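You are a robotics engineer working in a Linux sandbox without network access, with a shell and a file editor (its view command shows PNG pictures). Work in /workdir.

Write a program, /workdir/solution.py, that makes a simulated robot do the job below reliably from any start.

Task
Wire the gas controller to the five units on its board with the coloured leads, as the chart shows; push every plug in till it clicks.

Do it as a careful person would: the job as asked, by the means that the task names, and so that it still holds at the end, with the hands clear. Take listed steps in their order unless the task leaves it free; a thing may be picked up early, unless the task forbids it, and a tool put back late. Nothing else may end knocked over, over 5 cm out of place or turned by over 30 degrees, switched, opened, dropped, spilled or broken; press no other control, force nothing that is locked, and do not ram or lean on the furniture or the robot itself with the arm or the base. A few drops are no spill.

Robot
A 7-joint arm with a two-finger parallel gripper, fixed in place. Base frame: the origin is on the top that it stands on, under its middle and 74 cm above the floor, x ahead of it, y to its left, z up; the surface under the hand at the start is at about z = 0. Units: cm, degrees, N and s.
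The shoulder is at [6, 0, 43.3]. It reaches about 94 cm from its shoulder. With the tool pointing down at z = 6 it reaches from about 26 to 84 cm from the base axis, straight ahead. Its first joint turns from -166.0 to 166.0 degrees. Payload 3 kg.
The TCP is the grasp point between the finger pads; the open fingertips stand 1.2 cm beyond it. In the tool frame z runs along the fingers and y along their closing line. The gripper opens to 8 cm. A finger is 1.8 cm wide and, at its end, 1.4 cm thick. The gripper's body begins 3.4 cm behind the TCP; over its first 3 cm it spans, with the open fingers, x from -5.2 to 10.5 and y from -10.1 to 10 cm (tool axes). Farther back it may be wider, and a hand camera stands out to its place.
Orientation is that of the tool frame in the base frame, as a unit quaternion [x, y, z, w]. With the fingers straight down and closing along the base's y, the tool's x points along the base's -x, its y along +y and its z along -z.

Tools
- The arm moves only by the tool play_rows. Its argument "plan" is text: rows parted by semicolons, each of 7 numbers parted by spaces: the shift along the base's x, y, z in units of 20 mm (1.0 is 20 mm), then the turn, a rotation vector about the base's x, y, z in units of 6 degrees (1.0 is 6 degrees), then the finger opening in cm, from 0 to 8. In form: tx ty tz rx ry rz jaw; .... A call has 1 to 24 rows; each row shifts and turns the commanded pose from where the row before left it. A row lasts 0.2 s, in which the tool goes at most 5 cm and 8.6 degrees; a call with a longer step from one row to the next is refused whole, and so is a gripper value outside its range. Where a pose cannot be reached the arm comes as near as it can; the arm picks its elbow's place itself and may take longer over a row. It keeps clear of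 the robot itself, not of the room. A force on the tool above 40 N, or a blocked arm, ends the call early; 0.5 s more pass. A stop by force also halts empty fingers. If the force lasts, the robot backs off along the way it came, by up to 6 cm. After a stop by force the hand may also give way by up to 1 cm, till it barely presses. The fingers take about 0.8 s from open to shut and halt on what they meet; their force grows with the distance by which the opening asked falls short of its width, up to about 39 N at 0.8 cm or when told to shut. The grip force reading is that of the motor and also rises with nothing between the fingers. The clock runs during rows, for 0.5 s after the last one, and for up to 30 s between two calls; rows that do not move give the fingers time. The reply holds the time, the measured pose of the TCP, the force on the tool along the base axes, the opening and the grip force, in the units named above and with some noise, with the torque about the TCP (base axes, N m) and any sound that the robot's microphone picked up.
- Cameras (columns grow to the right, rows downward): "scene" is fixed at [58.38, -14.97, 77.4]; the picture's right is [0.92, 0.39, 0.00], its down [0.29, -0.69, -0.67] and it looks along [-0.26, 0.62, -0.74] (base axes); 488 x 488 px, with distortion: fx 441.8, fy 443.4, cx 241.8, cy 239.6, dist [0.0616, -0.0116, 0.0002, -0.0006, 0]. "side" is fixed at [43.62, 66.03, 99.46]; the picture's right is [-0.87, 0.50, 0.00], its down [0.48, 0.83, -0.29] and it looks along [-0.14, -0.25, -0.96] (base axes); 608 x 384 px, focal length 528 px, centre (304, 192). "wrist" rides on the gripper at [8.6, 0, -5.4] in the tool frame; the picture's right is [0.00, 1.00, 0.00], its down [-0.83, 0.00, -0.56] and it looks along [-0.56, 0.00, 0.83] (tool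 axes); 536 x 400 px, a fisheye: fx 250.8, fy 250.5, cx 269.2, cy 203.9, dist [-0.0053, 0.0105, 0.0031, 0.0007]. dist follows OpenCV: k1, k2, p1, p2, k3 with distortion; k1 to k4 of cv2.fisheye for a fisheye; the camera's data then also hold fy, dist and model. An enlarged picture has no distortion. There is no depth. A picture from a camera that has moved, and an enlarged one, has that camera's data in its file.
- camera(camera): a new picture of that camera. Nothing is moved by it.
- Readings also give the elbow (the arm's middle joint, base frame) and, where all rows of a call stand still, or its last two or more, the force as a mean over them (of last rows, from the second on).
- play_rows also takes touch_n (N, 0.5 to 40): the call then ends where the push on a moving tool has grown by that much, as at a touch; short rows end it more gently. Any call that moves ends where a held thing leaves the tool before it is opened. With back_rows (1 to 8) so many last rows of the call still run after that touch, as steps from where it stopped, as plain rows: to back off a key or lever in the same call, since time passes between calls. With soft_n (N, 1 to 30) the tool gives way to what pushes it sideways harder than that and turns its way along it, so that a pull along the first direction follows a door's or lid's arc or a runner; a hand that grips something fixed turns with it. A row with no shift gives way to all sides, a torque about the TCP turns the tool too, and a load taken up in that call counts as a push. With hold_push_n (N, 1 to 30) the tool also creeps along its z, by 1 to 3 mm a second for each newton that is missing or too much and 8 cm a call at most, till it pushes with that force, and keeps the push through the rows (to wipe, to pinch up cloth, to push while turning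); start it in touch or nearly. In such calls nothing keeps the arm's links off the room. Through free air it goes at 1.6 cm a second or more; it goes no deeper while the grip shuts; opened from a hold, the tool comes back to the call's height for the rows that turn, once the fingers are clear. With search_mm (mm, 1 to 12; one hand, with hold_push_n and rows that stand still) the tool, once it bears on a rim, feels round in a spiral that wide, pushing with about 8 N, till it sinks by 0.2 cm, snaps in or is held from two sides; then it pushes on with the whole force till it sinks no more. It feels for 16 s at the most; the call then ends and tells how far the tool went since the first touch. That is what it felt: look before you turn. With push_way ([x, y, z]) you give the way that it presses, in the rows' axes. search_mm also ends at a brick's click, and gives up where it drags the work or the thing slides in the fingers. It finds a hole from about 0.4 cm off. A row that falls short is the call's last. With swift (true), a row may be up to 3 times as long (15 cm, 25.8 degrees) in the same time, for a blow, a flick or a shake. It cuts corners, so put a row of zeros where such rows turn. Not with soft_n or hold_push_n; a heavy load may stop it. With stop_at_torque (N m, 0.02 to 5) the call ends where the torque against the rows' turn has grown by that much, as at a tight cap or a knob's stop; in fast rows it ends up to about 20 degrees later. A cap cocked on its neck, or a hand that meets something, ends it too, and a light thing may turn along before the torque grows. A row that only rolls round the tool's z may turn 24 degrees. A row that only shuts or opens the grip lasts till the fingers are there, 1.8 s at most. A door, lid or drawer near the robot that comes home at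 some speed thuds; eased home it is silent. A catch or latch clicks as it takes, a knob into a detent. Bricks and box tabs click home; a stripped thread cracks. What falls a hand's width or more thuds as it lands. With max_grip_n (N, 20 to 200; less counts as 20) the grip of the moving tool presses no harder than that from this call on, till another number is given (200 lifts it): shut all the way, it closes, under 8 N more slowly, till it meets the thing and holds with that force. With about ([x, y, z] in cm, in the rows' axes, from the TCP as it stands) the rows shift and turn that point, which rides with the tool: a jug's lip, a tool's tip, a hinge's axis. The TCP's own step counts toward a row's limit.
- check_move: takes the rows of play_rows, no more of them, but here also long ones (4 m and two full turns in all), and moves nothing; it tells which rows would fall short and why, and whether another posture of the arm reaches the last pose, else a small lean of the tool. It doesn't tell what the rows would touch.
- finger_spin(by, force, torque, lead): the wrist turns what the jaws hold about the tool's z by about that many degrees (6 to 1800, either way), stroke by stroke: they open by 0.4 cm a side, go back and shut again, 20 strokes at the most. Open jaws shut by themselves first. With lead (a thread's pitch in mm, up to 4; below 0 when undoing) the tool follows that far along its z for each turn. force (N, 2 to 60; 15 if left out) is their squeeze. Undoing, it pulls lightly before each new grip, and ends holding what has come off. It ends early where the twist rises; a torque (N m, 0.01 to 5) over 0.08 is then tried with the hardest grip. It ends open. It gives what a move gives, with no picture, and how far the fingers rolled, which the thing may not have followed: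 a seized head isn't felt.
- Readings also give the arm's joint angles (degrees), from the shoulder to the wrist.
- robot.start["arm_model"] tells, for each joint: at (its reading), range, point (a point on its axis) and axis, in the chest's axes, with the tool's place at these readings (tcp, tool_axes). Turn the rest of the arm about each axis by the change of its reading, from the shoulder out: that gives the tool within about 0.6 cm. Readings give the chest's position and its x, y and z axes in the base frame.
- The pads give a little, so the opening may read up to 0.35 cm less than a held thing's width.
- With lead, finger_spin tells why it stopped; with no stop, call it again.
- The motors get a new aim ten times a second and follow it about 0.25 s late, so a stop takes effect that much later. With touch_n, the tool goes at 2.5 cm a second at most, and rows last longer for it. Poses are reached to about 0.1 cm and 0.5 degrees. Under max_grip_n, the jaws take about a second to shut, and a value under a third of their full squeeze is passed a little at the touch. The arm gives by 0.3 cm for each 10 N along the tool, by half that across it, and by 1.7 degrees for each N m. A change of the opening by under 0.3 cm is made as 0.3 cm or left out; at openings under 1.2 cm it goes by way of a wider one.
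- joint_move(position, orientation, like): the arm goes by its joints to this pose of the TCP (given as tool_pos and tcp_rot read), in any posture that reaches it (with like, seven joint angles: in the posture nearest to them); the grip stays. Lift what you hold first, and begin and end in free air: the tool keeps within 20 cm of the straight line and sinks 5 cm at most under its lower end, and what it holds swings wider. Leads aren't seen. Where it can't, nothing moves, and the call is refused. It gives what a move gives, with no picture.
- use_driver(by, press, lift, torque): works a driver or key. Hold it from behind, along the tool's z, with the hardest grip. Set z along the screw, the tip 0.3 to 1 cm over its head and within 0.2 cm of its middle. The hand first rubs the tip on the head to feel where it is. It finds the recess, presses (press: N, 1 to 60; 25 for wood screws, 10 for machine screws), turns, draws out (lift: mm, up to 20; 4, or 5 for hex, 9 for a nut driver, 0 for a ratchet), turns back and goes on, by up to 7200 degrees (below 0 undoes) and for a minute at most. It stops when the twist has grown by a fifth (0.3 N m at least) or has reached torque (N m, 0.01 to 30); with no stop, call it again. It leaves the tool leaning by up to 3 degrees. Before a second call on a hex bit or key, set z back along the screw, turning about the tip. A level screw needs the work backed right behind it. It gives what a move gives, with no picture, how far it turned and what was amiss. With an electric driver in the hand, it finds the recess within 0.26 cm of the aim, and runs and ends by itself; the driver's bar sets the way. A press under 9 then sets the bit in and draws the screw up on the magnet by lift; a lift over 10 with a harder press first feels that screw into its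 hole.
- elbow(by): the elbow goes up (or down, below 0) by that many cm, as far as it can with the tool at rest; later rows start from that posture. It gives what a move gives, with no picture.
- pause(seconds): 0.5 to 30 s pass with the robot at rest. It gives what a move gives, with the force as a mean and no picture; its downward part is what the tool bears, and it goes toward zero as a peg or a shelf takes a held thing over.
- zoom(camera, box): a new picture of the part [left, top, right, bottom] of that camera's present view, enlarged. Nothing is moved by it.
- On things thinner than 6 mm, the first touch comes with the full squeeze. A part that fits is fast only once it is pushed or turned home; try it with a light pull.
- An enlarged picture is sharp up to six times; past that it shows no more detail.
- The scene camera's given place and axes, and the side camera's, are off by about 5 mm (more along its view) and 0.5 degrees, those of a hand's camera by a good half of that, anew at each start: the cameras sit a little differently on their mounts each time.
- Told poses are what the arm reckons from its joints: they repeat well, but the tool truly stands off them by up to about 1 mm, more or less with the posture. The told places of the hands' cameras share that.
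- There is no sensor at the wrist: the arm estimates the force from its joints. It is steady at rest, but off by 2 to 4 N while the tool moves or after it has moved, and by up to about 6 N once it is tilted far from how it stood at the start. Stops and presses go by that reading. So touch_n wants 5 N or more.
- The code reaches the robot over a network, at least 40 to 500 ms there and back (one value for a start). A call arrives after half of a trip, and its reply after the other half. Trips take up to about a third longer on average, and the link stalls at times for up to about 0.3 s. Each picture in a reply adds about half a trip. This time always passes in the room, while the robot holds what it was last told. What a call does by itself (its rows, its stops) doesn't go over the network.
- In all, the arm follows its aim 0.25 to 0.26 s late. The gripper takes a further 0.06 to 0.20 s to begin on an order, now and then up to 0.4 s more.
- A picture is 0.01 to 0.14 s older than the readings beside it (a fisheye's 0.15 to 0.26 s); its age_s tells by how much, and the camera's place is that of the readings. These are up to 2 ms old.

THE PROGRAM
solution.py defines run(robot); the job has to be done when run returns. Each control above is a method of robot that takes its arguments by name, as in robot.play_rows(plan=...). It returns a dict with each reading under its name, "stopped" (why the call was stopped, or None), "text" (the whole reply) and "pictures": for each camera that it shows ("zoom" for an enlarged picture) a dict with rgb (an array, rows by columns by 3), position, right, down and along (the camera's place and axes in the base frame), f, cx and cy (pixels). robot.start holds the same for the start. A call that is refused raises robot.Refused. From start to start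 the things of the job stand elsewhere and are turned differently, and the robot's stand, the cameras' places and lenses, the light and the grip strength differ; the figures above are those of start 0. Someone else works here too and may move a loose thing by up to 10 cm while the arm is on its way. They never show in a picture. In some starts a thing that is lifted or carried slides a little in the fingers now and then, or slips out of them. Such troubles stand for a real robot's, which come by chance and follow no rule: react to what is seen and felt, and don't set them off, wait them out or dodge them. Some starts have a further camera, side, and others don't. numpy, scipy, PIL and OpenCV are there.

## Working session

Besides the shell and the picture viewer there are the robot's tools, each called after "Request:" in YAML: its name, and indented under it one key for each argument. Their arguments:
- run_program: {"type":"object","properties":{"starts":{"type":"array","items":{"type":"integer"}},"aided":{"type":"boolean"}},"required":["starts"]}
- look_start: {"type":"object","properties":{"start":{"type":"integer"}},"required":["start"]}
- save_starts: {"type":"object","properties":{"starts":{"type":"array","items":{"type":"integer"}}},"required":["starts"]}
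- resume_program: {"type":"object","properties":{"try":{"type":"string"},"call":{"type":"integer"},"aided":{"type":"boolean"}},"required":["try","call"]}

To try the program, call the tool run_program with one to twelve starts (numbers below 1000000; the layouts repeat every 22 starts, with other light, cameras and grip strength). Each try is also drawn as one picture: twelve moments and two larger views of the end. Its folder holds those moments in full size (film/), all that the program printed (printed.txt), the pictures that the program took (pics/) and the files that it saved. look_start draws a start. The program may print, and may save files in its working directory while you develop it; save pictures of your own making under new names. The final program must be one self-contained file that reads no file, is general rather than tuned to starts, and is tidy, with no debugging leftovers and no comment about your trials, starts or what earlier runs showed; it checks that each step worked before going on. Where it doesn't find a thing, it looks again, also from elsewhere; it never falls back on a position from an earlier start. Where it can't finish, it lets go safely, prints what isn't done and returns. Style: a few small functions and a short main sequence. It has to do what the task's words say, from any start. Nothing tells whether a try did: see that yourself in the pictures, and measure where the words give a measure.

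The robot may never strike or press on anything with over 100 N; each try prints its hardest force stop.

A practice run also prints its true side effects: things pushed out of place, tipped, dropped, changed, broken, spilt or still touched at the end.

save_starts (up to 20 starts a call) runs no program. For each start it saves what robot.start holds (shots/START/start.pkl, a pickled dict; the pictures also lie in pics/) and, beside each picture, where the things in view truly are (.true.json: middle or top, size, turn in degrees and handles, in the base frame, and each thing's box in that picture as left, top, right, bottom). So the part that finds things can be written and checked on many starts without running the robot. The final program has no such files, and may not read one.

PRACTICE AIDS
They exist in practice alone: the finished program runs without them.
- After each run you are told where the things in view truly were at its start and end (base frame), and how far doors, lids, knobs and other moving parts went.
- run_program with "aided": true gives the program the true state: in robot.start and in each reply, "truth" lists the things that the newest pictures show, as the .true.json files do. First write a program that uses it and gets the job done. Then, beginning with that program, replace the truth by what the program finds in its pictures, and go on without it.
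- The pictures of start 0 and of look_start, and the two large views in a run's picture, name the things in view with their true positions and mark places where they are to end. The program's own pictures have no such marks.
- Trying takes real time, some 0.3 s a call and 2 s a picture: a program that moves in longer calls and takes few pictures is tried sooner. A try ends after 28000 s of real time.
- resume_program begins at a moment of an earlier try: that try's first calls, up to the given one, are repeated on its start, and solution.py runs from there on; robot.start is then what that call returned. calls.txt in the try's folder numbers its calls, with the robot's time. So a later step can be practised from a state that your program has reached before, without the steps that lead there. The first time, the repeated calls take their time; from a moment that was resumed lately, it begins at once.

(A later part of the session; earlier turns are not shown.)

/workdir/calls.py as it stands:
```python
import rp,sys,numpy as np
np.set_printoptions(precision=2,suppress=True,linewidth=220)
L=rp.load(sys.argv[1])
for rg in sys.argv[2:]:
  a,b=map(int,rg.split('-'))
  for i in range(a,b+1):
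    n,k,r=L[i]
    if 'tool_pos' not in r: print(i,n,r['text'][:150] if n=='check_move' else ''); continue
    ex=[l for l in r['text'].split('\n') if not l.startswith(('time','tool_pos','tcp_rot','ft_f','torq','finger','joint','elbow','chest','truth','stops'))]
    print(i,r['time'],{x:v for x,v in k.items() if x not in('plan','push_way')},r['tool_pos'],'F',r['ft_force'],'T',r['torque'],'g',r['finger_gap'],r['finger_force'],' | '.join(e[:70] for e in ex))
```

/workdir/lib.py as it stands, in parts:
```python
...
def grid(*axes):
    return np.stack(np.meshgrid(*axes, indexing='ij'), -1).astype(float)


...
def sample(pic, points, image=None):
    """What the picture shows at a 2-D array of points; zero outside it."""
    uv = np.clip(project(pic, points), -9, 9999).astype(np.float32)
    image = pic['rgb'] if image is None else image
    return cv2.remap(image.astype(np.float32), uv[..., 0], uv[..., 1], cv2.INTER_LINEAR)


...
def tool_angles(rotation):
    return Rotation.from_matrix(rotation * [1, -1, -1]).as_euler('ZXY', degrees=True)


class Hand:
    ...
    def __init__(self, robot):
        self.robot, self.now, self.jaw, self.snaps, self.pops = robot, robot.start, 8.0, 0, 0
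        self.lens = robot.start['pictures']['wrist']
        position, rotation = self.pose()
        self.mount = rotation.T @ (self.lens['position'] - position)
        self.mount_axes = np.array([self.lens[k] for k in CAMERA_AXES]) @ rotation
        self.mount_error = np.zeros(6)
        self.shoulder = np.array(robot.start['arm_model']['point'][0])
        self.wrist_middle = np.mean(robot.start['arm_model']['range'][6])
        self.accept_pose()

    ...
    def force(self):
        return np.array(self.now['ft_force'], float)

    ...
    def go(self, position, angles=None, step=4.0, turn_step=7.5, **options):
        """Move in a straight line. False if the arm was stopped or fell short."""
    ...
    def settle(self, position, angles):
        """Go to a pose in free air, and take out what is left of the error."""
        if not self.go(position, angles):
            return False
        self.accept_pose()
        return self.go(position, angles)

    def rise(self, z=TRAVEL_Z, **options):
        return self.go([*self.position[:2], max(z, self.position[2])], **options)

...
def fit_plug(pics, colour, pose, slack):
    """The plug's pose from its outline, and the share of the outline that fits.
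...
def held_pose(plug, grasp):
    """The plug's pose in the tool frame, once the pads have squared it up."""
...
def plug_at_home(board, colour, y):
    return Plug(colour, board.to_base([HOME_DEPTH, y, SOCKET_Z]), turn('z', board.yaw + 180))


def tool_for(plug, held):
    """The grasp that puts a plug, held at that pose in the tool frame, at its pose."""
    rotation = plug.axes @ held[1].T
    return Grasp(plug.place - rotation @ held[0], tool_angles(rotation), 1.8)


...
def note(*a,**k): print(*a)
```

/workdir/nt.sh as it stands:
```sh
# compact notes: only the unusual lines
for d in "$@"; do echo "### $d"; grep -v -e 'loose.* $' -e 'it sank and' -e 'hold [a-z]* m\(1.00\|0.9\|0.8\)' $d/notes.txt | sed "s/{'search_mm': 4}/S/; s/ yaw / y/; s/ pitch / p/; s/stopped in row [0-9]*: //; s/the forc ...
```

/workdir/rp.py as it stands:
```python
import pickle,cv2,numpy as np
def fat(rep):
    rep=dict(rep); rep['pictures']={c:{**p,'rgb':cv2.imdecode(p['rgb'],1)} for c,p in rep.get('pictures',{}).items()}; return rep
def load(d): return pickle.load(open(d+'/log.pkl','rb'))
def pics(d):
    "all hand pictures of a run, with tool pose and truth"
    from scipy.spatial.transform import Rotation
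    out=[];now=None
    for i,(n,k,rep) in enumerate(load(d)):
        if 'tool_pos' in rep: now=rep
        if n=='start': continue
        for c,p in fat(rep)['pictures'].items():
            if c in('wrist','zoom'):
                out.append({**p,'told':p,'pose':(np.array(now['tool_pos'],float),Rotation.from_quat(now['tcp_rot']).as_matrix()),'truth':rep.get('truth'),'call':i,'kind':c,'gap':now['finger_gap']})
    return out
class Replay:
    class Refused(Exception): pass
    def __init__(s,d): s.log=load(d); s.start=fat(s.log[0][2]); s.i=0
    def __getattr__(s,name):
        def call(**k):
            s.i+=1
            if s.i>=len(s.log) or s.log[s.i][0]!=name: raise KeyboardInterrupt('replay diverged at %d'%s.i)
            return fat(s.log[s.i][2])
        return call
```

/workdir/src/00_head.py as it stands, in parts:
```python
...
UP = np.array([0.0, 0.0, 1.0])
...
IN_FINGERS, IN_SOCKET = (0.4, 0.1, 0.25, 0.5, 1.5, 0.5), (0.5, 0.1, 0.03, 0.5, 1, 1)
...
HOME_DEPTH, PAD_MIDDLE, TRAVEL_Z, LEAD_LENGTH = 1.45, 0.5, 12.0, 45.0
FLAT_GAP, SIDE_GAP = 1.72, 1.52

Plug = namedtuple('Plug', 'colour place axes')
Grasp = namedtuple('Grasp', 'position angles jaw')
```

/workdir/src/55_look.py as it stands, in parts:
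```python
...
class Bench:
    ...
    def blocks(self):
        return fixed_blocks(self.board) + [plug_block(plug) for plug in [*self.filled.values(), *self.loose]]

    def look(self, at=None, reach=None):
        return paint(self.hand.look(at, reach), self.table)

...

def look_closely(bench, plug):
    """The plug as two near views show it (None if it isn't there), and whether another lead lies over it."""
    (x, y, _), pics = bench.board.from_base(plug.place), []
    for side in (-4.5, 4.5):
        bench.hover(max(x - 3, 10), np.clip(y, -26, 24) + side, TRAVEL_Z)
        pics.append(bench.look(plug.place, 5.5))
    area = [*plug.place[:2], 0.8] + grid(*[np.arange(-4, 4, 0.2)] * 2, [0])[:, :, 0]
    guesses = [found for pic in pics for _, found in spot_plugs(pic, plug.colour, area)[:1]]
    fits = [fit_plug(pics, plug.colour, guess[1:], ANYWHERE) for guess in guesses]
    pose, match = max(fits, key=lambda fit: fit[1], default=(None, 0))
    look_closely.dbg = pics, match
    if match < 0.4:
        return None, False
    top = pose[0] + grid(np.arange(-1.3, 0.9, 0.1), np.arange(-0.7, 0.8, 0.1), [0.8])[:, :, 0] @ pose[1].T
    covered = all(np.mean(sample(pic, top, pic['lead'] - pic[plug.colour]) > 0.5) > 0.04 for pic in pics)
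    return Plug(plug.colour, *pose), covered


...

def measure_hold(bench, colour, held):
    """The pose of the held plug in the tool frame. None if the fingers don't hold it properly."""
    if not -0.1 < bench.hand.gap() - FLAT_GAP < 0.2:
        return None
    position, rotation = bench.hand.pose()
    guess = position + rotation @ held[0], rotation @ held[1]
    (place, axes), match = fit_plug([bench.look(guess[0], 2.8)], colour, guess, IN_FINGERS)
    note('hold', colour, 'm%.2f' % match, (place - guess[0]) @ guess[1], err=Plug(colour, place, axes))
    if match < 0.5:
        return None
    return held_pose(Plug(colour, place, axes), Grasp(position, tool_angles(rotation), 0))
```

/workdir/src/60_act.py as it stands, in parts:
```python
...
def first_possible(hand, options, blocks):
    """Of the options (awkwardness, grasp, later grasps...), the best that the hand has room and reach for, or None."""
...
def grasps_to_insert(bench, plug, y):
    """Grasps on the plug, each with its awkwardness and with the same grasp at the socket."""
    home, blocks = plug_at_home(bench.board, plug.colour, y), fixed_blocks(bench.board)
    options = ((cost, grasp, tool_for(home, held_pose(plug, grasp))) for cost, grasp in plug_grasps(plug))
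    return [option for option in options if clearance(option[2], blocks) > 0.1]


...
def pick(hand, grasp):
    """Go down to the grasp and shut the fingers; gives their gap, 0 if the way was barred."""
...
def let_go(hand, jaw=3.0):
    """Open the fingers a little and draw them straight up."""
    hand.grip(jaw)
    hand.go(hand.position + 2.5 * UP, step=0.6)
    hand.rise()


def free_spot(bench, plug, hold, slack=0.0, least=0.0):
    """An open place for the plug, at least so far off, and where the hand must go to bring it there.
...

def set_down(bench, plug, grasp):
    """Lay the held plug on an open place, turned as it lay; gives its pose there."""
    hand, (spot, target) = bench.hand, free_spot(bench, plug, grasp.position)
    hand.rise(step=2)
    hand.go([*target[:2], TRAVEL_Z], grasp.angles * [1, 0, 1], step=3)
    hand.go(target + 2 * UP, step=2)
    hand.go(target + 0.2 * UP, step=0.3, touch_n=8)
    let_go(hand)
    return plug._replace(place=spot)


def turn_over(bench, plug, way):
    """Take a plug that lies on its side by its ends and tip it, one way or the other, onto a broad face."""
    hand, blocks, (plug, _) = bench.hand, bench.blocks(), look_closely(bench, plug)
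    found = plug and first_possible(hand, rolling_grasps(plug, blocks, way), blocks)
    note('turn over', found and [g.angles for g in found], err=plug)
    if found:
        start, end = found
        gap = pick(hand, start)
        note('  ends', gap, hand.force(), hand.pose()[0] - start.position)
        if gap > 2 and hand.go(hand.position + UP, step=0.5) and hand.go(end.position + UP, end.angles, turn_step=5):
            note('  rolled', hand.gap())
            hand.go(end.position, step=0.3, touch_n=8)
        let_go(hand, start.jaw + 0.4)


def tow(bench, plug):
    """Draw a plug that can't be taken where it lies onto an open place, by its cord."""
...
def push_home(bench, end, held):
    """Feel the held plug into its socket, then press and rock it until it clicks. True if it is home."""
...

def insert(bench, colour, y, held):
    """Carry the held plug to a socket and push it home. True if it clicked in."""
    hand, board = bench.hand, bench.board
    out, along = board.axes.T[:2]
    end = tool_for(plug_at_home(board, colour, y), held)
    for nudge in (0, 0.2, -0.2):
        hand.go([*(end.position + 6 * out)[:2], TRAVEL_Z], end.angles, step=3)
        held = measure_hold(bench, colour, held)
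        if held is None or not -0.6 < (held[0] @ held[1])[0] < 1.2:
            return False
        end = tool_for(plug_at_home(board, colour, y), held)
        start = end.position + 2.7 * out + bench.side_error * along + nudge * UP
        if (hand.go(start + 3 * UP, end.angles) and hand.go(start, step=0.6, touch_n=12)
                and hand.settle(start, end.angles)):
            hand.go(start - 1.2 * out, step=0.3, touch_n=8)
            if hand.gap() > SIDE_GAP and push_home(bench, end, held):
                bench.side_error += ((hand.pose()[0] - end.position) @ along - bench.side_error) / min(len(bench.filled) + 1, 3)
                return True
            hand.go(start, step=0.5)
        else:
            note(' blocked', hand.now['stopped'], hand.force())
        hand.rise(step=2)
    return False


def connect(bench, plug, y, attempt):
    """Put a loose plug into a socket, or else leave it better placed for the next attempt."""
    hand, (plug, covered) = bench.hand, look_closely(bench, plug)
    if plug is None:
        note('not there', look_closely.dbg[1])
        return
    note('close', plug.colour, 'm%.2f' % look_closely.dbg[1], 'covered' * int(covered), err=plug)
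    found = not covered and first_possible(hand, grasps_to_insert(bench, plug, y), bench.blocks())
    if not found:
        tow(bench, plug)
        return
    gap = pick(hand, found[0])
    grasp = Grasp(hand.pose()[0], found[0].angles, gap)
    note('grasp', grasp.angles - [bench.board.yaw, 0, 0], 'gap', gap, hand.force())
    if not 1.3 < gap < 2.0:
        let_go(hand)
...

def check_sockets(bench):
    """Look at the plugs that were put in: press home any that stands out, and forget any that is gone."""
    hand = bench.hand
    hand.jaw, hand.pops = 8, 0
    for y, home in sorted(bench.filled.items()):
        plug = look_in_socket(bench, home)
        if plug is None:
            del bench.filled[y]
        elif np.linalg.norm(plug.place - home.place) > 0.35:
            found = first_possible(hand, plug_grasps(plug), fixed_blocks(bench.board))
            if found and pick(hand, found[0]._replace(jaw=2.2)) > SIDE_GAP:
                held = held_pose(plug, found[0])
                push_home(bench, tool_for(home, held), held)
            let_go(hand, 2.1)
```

Request:
run_program:
  starts: [18]
  aided: true

```text
start 18: the program ran to its end; ended at 1074 s after 566 calls; force stops 8, the hardest at 65 N; side effects: none; picture: runs/024_start18/film.png
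truly, at the start (base frame, cm): white lead middle [34.6, 41.1, 0.3]; white plug middle [33.6, 17.2, 0.8], turned 178.0 degrees; white plug middle [35.6, 64.9, 0.8], turned -2.0 degrees; green lead middle [45.3, 45.1, 0.3]; green plug middle [43.4, 21.3, 0.8], turned 176.0 degrees; green plug middle [47.1, 68.9, 0.8], turned -4.0 degrees; blue lead middle [23.9, 55.2, 0.7]; blue plug middle [21.7, 31.3, 0.9], turned 94.0 degrees; blue plug middle [25.0, 79.1, 0.9], turned 37.0 degrees; red lead middle [28.2, 48.7, 0.3]; red plug middle [29.2, 24.8, 0.8], turned -178.0 degrees; red plug middle [27.2, 72.6, 0.8], turned 2.0 degrees; yellow lead middle [24.2, 35.0, 0.4]; yellow plug middle [24.4, 11.1, 0.8], turned -177.0 degrees; yellow plug middle [25.7, 58.7, 1.1], turned -7.0 degrees; wiring chart middle [-4.9, 53.8, 13.3], turned 92.0 degrees
truly, at the end (base frame, cm): white lead middle [31.3, 34.4, 1.7]; white plug middle [21.2, 19.6, 3.4], turned 93.0 degrees; white plug middle [21.2, 41.9, 3.4], turned 92.0 degrees; green lead middle [33.6, 32.2, 1.6]; green plug middle [21.1, 28.4, 3.4], turned 89.0 degrees; green plug middle [21.1, 38.6, 3.4], turned 90.0 degrees; blue lead middle [33.5, 54.5, 1.3]; blue plug middle [21.1, 48.2, 3.4], turned 89.0 degrees; blue plug middle [21.1, 60.0, 3.4], turned 90.0 degrees; red lead middle [32.7, 55.1, 1.5]; red plug middle [21.2, 45.1, 3.4], turned 93.0 degrees; red plug middle [21.2, 67.4, 3.4], turned 88.0 degrees; yellow lead middle [28.5, 57.1, 3.1]; yellow plug middle [21.3, 51.3, 3.4], turned 88.0 degrees; yellow plug middle [21.2, 74.9, 3.4], turned 87.0 degrees; wiring chart middle [-4.9, 53.8, 13.3], turned 92.0 degrees
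All five leads are connected.
```

```bash
cd /workdir && sh nt.sh runs/024_start18
```

```text
### runs/024_start18
19 board [20.05 44.91 0. ] -0.11 [-0.38 0.19 0.55 0.01 -0.26 -0.16]
26 == blue to 3 0
30 close blue m0.94 err [ 0.1 -0.05 -0.01] y75.6 p0.3/90 z0.9
32 tow: no hold 23
39 == blue to 15 0
43 close blue m0.82 err [ 0. -0.02 -0.03] y-32.7 p-1.4/90 z0.9
64 tow: no hold 16
71 == blue to 3 1
75 close blue m0.93 err [0.08 0.01 0.04] y75.9 p0.7/90 z0.9
77 tow: no hold 23
84 == blue to 15 1
88 close blue m0.80 err [ 0.08 0.05 -0.13] y-33.5 p-1.1/90 z0.9
99 ! w 9 (row 9: the arm is stretched; short by 0.4 cm and 0.0 degrees) [-0.2, -3.6, 1.3] [25.1 78.3 2.3]
101 grasp [ 78.65 12. -10.91] gap 1.53 [ 0.8 -0.2 2.1]
115 turn over [array([128.94, 0. , -44. ]), array([128.94, 0. , 22. ])] err [-0.04 -0.15 0.11] y85.9 p-3.1/90 z0.9
121 ends 2.66 [-1.5 -0.4 2.4] [ 0.03 0. -0.03]
123 rolled 2.66
135 == yellow to 30 0
139 close yellow m1.00 err [-0.11 0.02 0.01] y1.0 p-0.6/90 z0.8
145 grasp [-96.86 -17. -0.56] gap 1.78 [-3.7 -2. 8.3]
155 push [-0.3 0.07 -0. ] 1 [ 78. 78. 2. 49. -4. 55. -99.]
158 rock [-0.31 0.04 0.01] [15.3 3. -2.7] 1
169 == yellow to 6 0
173 close yellow m0.99 err [0.1 0.07 0.06] y-0.8 p-0.4/90 z0.8
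179 grasp [-104.71 -12. -11.61] gap 1.73 [0. 0.5 3.9]
189 push [0.27 0.02 0.06] 0 [ 93. 47. -18. 117. 47. 29. 38.]
192 rock [ 0.19 -0.02 0.06] [15.5 2.3 -4.1] 0
194 rock [-0.09 0.02 -0.02] [16.4 4. -8.3] 1
206 == red to 23 0
210 close red m0.84 err [-0.08 -0.02 -0.06] y-0.2 p0.0/90 z0.8
216 grasp [-72.13 -12. 8.04] gap 1.78 [-1.6 -0.2 6. ]
226 push [0.16 0.09 0.26] 0 [ 73. 61. 4. 81. -4. 42. -101.]
229 rock [0.14 0.06 0.24] [16.2 -1. -1.1] 0
231 rock [0.01 0.04 0.14] [18.3 4.4 -5.6] 0
234 rock [-0.33 0.05 0.12] [20.4 -0.6 -4.3] 1
245 == red to 0 0
249 close red m1.00 err [ 0.17 -0.02 0.02] y-0.8 p-0.1/90 z0.8
255 grasp [-93.73 -7. -11.95] gap 1.76 [-0.4 0.7 4.9]
265 push [0.25 0.04 0.18] 0 [ 86. 40. -11. 129. 57. 20. 22.]
268 rock [0.21 0.03 0.16] [16. 2.9 -2.8] 0
270 rock [-0.01 -0. 0.08] [18.3 3.5 -6.2] 0
273 rock [-0.16 -0.02 0.08] [21.9 4.2 -8.2] 1
285 == blue to 15 2
289 close blue m0.96 err [-0.07 -0.14 -0.05] y0.2 p-3.3/87 z0.9
295 grasp [-126.65 -12. 4.67] gap 1.73 [-1.4 -0.5 3.5]
305 push [-0.16 0.07 -0.01] 1 [ 69. 52. 6. 102. 1. 28. -109.]
308 rock [-0.16 0.05 0.04] [16.2 3.7 -2.7] 1
319 == blue to 3 2
323 close blue m0.99 err [0.16 0.04 0.03] y-1.5 p-1.0/90 z0.8
331 tow 15 [51.62 0. 0. ] gap 0.32 to [13. -5.75 0.8 ] [22.19 8.43 0.96]
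344 == blue to 3 3
348 close blue m1.00 err [0.08 0.14 0.03] y-0.9 p-1.0/90 z1.0
354 grasp [39.23 0. 7. ] gap 1.73 [ 0.2 -1. 4.2]
363 ! row 5: TOUCH [-1.2, 0.9, 2.3] [23.8 48.1 4.5]
364 push [-0.1 0.04 0.06] 1 [ 62. 42. 8. 128. 3. 13. -114.]
366 rock [-0.11 0.02 0.07] [13. 1.2 -2.9] 1
377 == white to -25 0
381 close white m1.00 err [ 0.16 -0. 0.04] y-1.0 p-1.3/90 z0.8
387 grasp [-93.92 0. -20.73] gap 1.73 [ 0.2 -0.8 2.8]
391 hold white m0.76 [-0.22 -0.05 -0.23] err [-0.04 -0.07 -0.21] y-1.0 p0.8/91 z11.1
397 push [ 0.18 0.04 -0.06] 0 [ 85. 35. -24. 154. 88. 30. -25.]
399 rock [ 0.14 0.03 -0.06] [15.5 -2. -4.2] 1
411 == white to -3 0
415 close white m0.77 err [-0.08 -0.05 -0.05] y2.5 p0.4/90 z0.8
421 grasp [-92.41 0. 8.44] gap 1.71 [-3.3 0.6 6.7]
424 ! row 11: the force on the tool passed its limit at 54 N (the readings are from a [-1.3, 5.6, -1.7] [30.3 48.9 11.8]
425 hold white m0.63 [ 0.19 -0.01 -0. ] err [ 0.06 0.16 -0.1 ] y0.2 p0.5/92 z10.6
426 ! row 4: the force on the tool passed its limit at 60 N (the readings are from af [0.3, 1.6, -0.4] [27. 47.2 9.6]
426 blocked the force on the tool passed its limit at 60 N (the readings are from after the stop); the commanded pose is now the measured on
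428 ! row 3: the force on the tool passed its limit at 64 N (the readings are from af [-0.1, 12.8, -3.6] [27.1 46.5 11.8]
429 hold white m0.61 [-0.15 -0.06 -0.14] err [ 0.15 0.18 -0.3 ] y-0.2 p-1.1/91 z10.7
430 ! row 3: the force on the tool passed its limit at 58 N (the readings are from af [0.8, 13.6, 1.0] [25.3 45.5 9.3]
430 blocked the force on the tool passed its limit at 58 N (the readings are from after the stop); the commanded pose is now the measured on
432 ! row 2: the force on the tool passed its limit at 65 N (the readings are from af [-2.0, 24.4, -6.3] [26.1 45.8 12. ]
433 hold white m0.65 [0.13 0.04 0.07] err [ 0.14 0.18 -0.1 ] y-0.4 p-0.7/91 z10.7
434 ! row 3: the force on the tool passed its limit at 54 N (the readings are from af [-0.1, 23.9, -2.9] [25.3 45.2 9.8]
434 blocked the force on the tool passed its limit at 54 N (the readings are from after the stop); the commanded pose is now the measured on
437 ! row 3: the force on the tool passed its limit at 47 N (the readings are from af [-2.2, 18.8, -4.2] [26.6 45.8 11.8]
438 ! row 4: the force on the tool passed its limit at 46 N (the readings are from af [-2.6, 6.8, 1.3] [30.1 45.6 9.2]
439 ! row 7: TOUCH [-2.1, 6.6, 0.5] [30.9 45.6 8.5]
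449 == white to -3 1
453 close white m0.85 err [-0.02 0.1 0.01] y1.4 p-11.7/79 z1.0
459 grasp [-52.52 0. 3.27] gap 1.71 [-2.1 0.4 6.1]
463 hold white m0.69 [0.33 0.1 0.11] err [0.19 0.11 0.18] y-0.2 p0.7/97 z10.9
469 push [-0.34 0.06 0.29] 1 [ 54. 38. 12. 137. 10. 10. -125.]
472 rock [-0.36 0.06 0.34] [14. 0.8 -2.9] 1
483 == green to -16 0
487 close green m0.99 err [ 0.17 -0.03 -0.04] y-1.6 p-0.7/90 z0.8
493 grasp [-95.45 0. -11.33] gap 1.73 [1.1 0.2 2.9]
503 push [0.24 0.01 0.06] 0 [ 84. 35. -12. 147. 85. 16. -11.]
505 rock [0.2 0. 0.05] [17.3 2.9 -3.9] 0
507 rock [-0.05 0.01 -0.04] [16.3 2.2 -9.1] 1
519 == green to -6 0
523 close green m1.00 err [-0.1 0. -0.01] y0.2 p0.2/90 z0.8
529 grasp [-100.74 0. 8.21] gap 1.71 [ 0.7 -0.9 1. ]
539 push [-0.19 0.04 0.06] 1 [ 59. 37. 8. 143. 14. 4. -129.]
541 rock [-0.2 0.04 0.06] [16.1 -3.5 -2.8] 1
547 socket white m0.82 [-0.02 0.07 -0. ]
549 socket green m0.88 [-0.03 -0.1 0. ]
551 socket green m0.82 [-0.1 -0.05 -0. ]
553 socket white m0.72 [-0.05 0.04 -0. ]
555 socket red m0.78 [-0.01 0.09 -0. ]
557 socket blue m0.81 [-0.09 -0.04 0. ]
559 socket yellow m0.81 [ 0.08 -0.09 0. ]
561 socket blue m0.80 [-0.2 -0.04 0. ]
563 socket red m0.82 [-0.01 -0.08 0. ]
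565 socket yellow m0.84 [-0.06 -0.08 -0. ]
```

View /workdir/runs/024_start18/film.png

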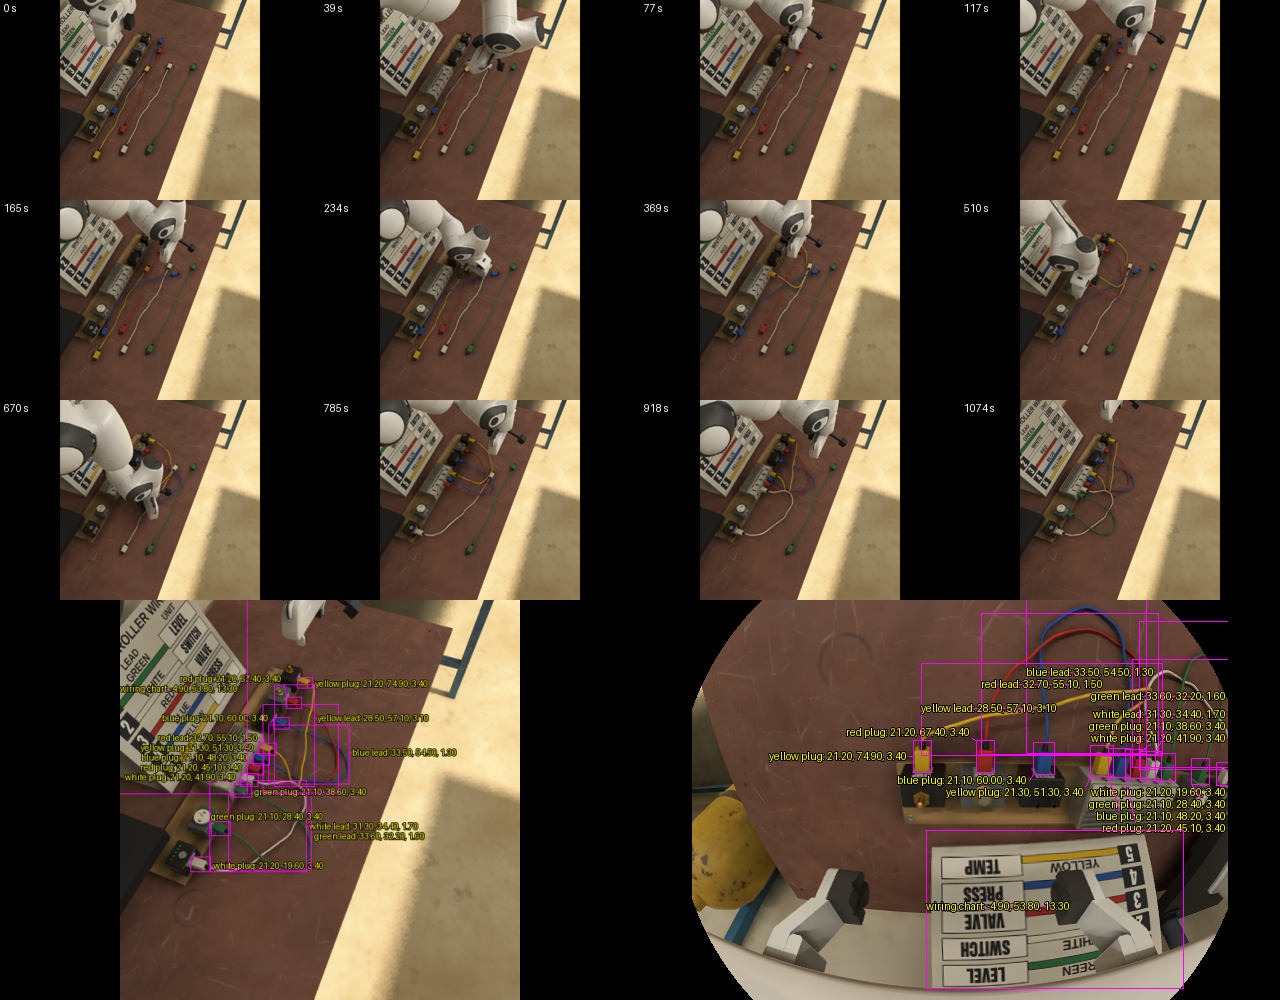

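```bash
cd /workdir && cat > shw.py <<'EOF'
import sys,pickle,cv2,numpy as np
log=pickle.load(open(sys.argv[1]+'/log.pkl','rb')); ims=[]
for a in sys.argv[2:]:
    i=int(a)
    while not log[i][2]['pictures']: i-=1
    p=list(log[i][2]['pictures'].values())[0]; im=cv2.imdecode(p['rgb'],1)[...,::-1]
    im=(255*(im/255.)**.75).astype(np.uint8)
    im=cv2.resize(im,None,fx=400/im.shape[0],fy=400/im.shape[0]); cv2.putText(im,str(i),(5,20),0,.7,(0,255,255),2); ims.append(im)
rows=[];cur=[]
for im in ims:
    if sum(x.shape[1] for x in cur)+im.shape[1]>1400: rows.append(cur);cur=[]
    cur.append(im)
rows.append(cur); W=max(sum(x.shape[1] for x in r) for r in rows)
cv2.imwrite('v.png',np.vstack([np.hstack(r+[np.zeros((400,W-sum(x.shape[1] for x in r),3),np.uint8)]) for r in rows]))
EOF
python shw.py runs/024_start18 411 409 415 425 449 447; python calls.py runs/024_start18 421-426
```

```text
421 804.1 {} [38.47, 59.33, 2.01] F [-3.3, 0.6, 6.7] T [-0.06, 0.18, 0.25] g 1.71 36.7 mean force: [-2.83, 0.49, 7.08]
422 806.0 {} [38.55, 59.19, 4.17] F [0.6, -0.3, 2.0] T [-0.14, 0.21, 0.23] g 1.71 37.1 mean force: [0.38, -0.07, 1.63]
423 808.1 {} [38.32, 57.78, 11.94] F [-2.6, 1.8, -0.7] T [-0.05, 0.08, 0.16] g 1.71 36.1 mean force: [-2.9, 2.04, -0.26]
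424 811.9 {} [30.33, 48.9, 11.77] F [-1.3, 5.6, -1.7] T [-0.12, -0.03, 0.15] g 1.71 36.7 stopped in row 11: the force on the tool passed its limit at 54 N (the
425 zoom 
426 814.7 {} [27.0, 47.24, 9.63] F [0.3, 1.6, -0.4] T [-0.09, 0.08, 0.15] g 1.71 36.7 stopped in row 4: the force on the tool passed its limit at 60 N (the 
```

View /workdir/v.png

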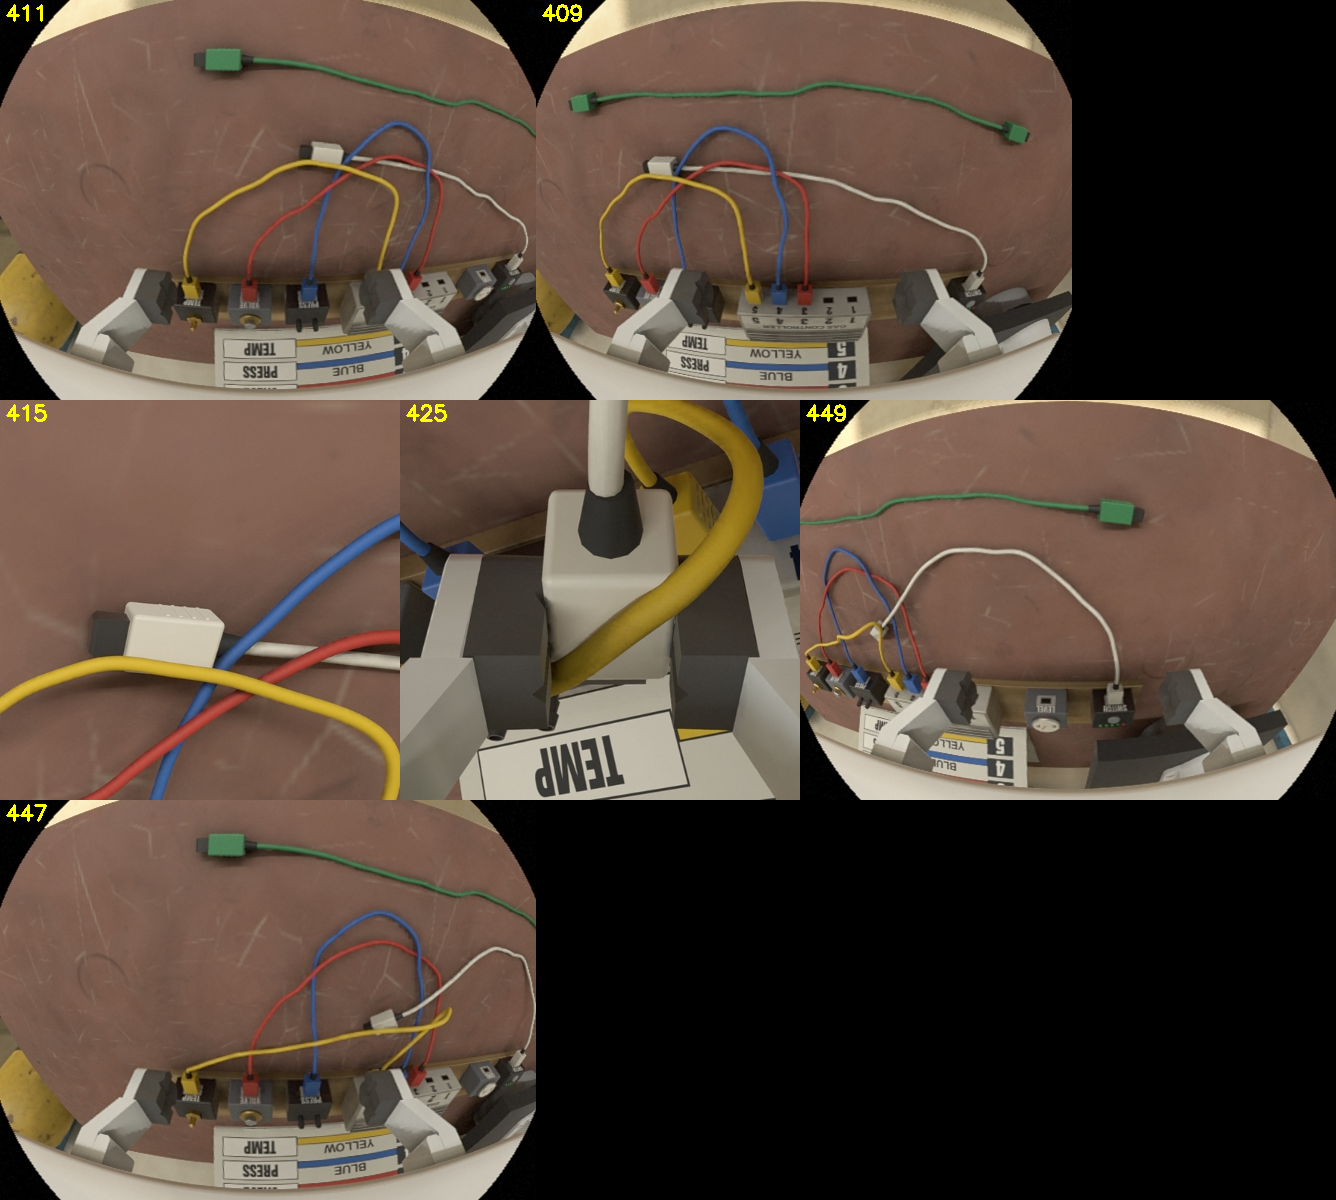

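```bash
cd /workdir && python - <<'EOF'
p='src/55_look.py'; s=open(p).read()
s=s.replace('''    top = pose[0] + grid(np.arange(-1.3, 0.9, 0.1), np.arange(-0.7, 0.8, 0.1), [0.8])[:, :, 0] @ pose[1].T
    covered = all(np.mean(sample(pic, top, pic['lead'] - pic[plug.colour]) > 0.5) > 0.04 for pic in pics)
    return Plug(plug.colour, *pose), covered
''','''    plug = Plug(plug.colour, *pose)
    return plug, all(is_covered(pic, plug) for pic in pics)
''')
s=s.replace('''def look_closely(bench, plug):''','''def is_covered(pic, plug):
    """Whether another lead is seen in front of the plug's top."""
    top = plug.place + grid(np.arange(-1.2, 0.9, 0.1), np.arange(-0.7, 0.8, 0.1), [0.8])[:, :, 0] @ plug.axes.T
    is_covered.dbg = np.mean(sample(pic, top, pic['lead'] - pic[plug.colour]) > 0.5)
    return np.mean(sample(pic, top, pic['lead'] - pic[plug.colour]) > 0.5) > 0.05


def look_closely(bench, plug):''')
a=s.index('def measure_hold')
s=s[:a]+'''def in_hand(hand, colour, held):
    """The plug that is held at that pose in the tool frame."""
    position, rotation = hand.pose()
    return Plug(colour, position + rotation @ held[0], rotation @ held[1])


def measure_hold(bench, colour, held):
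    """The pose of the held plug in the tool frame. None if the fingers don't hold it properly."""
    hand, guess = bench.hand, in_hand(bench.hand, colour, held)
    if not -0.1 < hand.gap() - FLAT_GAP < 0.2:
        return None
    pose, match = fit_plug([bench.look(guess.place, 2.8)], colour, guess[1:], IN_FINGERS)
    note('hold', colour, 'm%.2f' % match, (pose[0] - guess.place) @ guess.axes, err=Plug(colour, *pose))
    if match < 0.5:
        return None
    return held_pose(Plug(colour, *pose), Grasp(hand.pose()[0], tool_angles(hand.pose()[1]), 0))
'''
open(p,'w').write(s)

p='src/60_act.py'; s=open(p).read()
a=s.index('def set_down'); b=s.index('def turn_over')
s=s[:a]+'''def carry(hand, position, angles):
    """Take the held plug over a place at travelling height. False if its cord catches or it slips out."""
    return hand.rise(step=1, touch_n=SNAG_N) and hand.go([*position[:2], TRAVEL_Z], angles, step=1.5, touch_n=SNAG_N)


def set_down(bench, plug, grasp):
    """Lay the held plug on an open place near where it lay, turned as it was; gives its pose there."""
    hand, (spot, target) = bench.hand, free_spot(bench, plug, grasp.position)
    if not carry(hand, target, grasp.angles * [1, 0, 1]):
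        spot, target = plug.place, grasp.position
        carry(hand, target, grasp.angles)
    hand.go([*hand.position[:2], target[2] + 2], step=1, touch_n=SNAG_N)
    hand.go([*hand.position[:2], target[2] + 0.2], step=0.3, touch_n=8)
    let_go(hand)
    return plug._replace(place=spot)


'''+s[b:]
a=s.index('def insert('); b=s.index('def check_sockets')
s=s[:a]+'''def insert(bench, colour, y, held):
    """Carry the held plug to a socket and push it home. True if it clicked in."""
    hand, home = bench.hand, plug_at_home(bench.board, colour, y)
    out, along, _ = bench.board.axes.T
    end = tool_for(home, held)
    for nudge in (0, 0.2, -0.2):
        held = carry(hand, end.position + 5 * out, end.angles) and measure_hold(bench, colour, held)
        if not held or not -0.6 < (held[0] @ held[1])[0] < 1.2:
            return False
        end = tool_for(home, held)
        start = end.position + 2.7 * out + bench.side_error * along + nudge * UP
        if (hand.go(start + 3 * UP, end.angles, step=1, touch_n=SNAG_N) and hand.go(start, step=0.5, touch_n=SNAG_N)
                and hand.settle(start, end.angles)):
            hand.go(start - 1.2 * out, step=0.3, touch_n=8)
            if hand.gap() > SIDE_GAP and push_home(bench, end, held):
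                bench.side_error += ((hand.pose()[0] - end.position) @ along - bench.side_error) / min(len(bench.filled) + 1, 3)
                return True
            hand.go(start, step=0.5)
        else:
            note(' blocked', hand.force())
    return False


def take(bench, plug, y):
    """Grasp a plug, and nothing with it, so that it can go into a socket, and lift it; gives the grasp or None."""
    hand = bench.hand
    found = first_possible(hand, grasps_to_insert(bench, plug, y), bench.blocks())
    if not found:
        return None
    gap = pick(hand, found[0])
    grasp = Grasp(hand.pose()[0], found[0].angles, gap)
    taken = in_hand(hand, plug.colour, held_pose(plug, grasp))
    bad = not 1.3 < gap < 2.0 or is_covered(bench.look(taken.place, 2.8), taken)
    note('grasp', grasp.angles - [bench.board.yaw, 0, 0], 'gap', gap, hand.force(), 'cover %.2f' % is_covered.dbg, 'BAD' * int(bad))
    if bad:
        let_go(hand, found[0].jaw)
        return None
    hand.go(hand.position + 2.5 * UP, step=1)
    hand.go([*(hand.position - 1.5 * plug.axes[:, 0])[:2], TRAVEL_Z], step=1, touch_n=SNAG_N)
    return grasp


def connect(bench, plug, y, attempt):
    """Put a loose plug into a socket, or else leave it better placed for the next attempt."""
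    hand, (plug, covered) = bench.hand, look_closely(bench, plug)
    if plug is None:
        note('not there', look_closely.dbg[1])
        return
    note('close', plug.colour, 'm%.2f' % look_closely.dbg[1], 'covered' * int(covered), err=plug)
    grasp = None if covered and attempt % 3 < 2 else take(bench, plug, y)
    if grasp is None:
        tow(bench, plug)
    elif abs(hand.gap() - SIDE_GAP) < 0.1:
        turn_over(bench, set_down(bench, plug, grasp), (-1) ** attempt)
    elif insert(bench, plug.colour, y, held_pose(plug, grasp)):
        bench.filled[y] = plug_at_home(bench.board, plug.colour, y)
        let_go(hand, 2.1)
    elif hand.gap() > 0.2:
        set_down(bench, plug, grasp)


'''+s[b:]
open(p,'w').write(s)
p='src/00_head.py'; s=open(p).read()
s=s.replace("FLAT_GAP, SIDE_GAP = 1.72, 1.52","FLAT_GAP, SIDE_GAP, SNAG_N = 1.72, 1.52, 12")
open(p,'w').write(s)
EOF
sh mk.sh
cat > nt.sh <<'EOF'
# compact notes: only the unusual lines
python - "$@" <<'PY'
import sys,re
for d in sys.argv[1:]:
    L=open(d+'/notes.txt').read().split('\n'); out=[]; rocks=[]; last=''
    for l in L:
        w=l.split()
        if len(w)<2: continue
        k=w[1]; keep=True
        if k=='==': last=' '.join(w[2:]); keep=False; rocks.append(-1)
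        elif k=='loose': keep='MISSING' in l
        elif k=='board': keep=False
        elif k in('close','hold'):
            m=float(re.search(r' m([\d.]+)',l)[1]); e=re.search(r'err \[(.*?)\]',l)
            keep=m<0.65 or 'covered' in l or (e and max(abs(float(x)) for x in e[1].split())>0.3)
        elif k=='grasp':
            g=float(re.search(r'gap ([\d.]+)',l)[1]); keep='BAD' in l or not 1.65<g<1.83 or float(re.search(r'cover ([\d.]+)',l)[1])>0.02
        elif k in('push','rock'): keep=False; rocks[-1]+=1
        elif k=='socket':
            m=float(re.search(r' m([\d.]+)',l)[1]); e=re.search(r'\[(.*?)\]',l); keep=m<0.5 or max(abs(float(x)) for x in e[1].split())>0.25
        if keep:
            if last: out.append(' ['+last+']'); last=''
            out.append(re.sub(r'\s+',' ',l.replace(' yaw ',' y').replace(' pitch ',' p').replace('the force on the tool passed its limit at','LIMIT').replace('(the readings are from','') )[:130])
    print('###',d,'rocks',''.join(str(r) if r>=0 else '-' for r in rocks)); print('\n'.join(out))
PY
EOF
```

```text
(no output)
```

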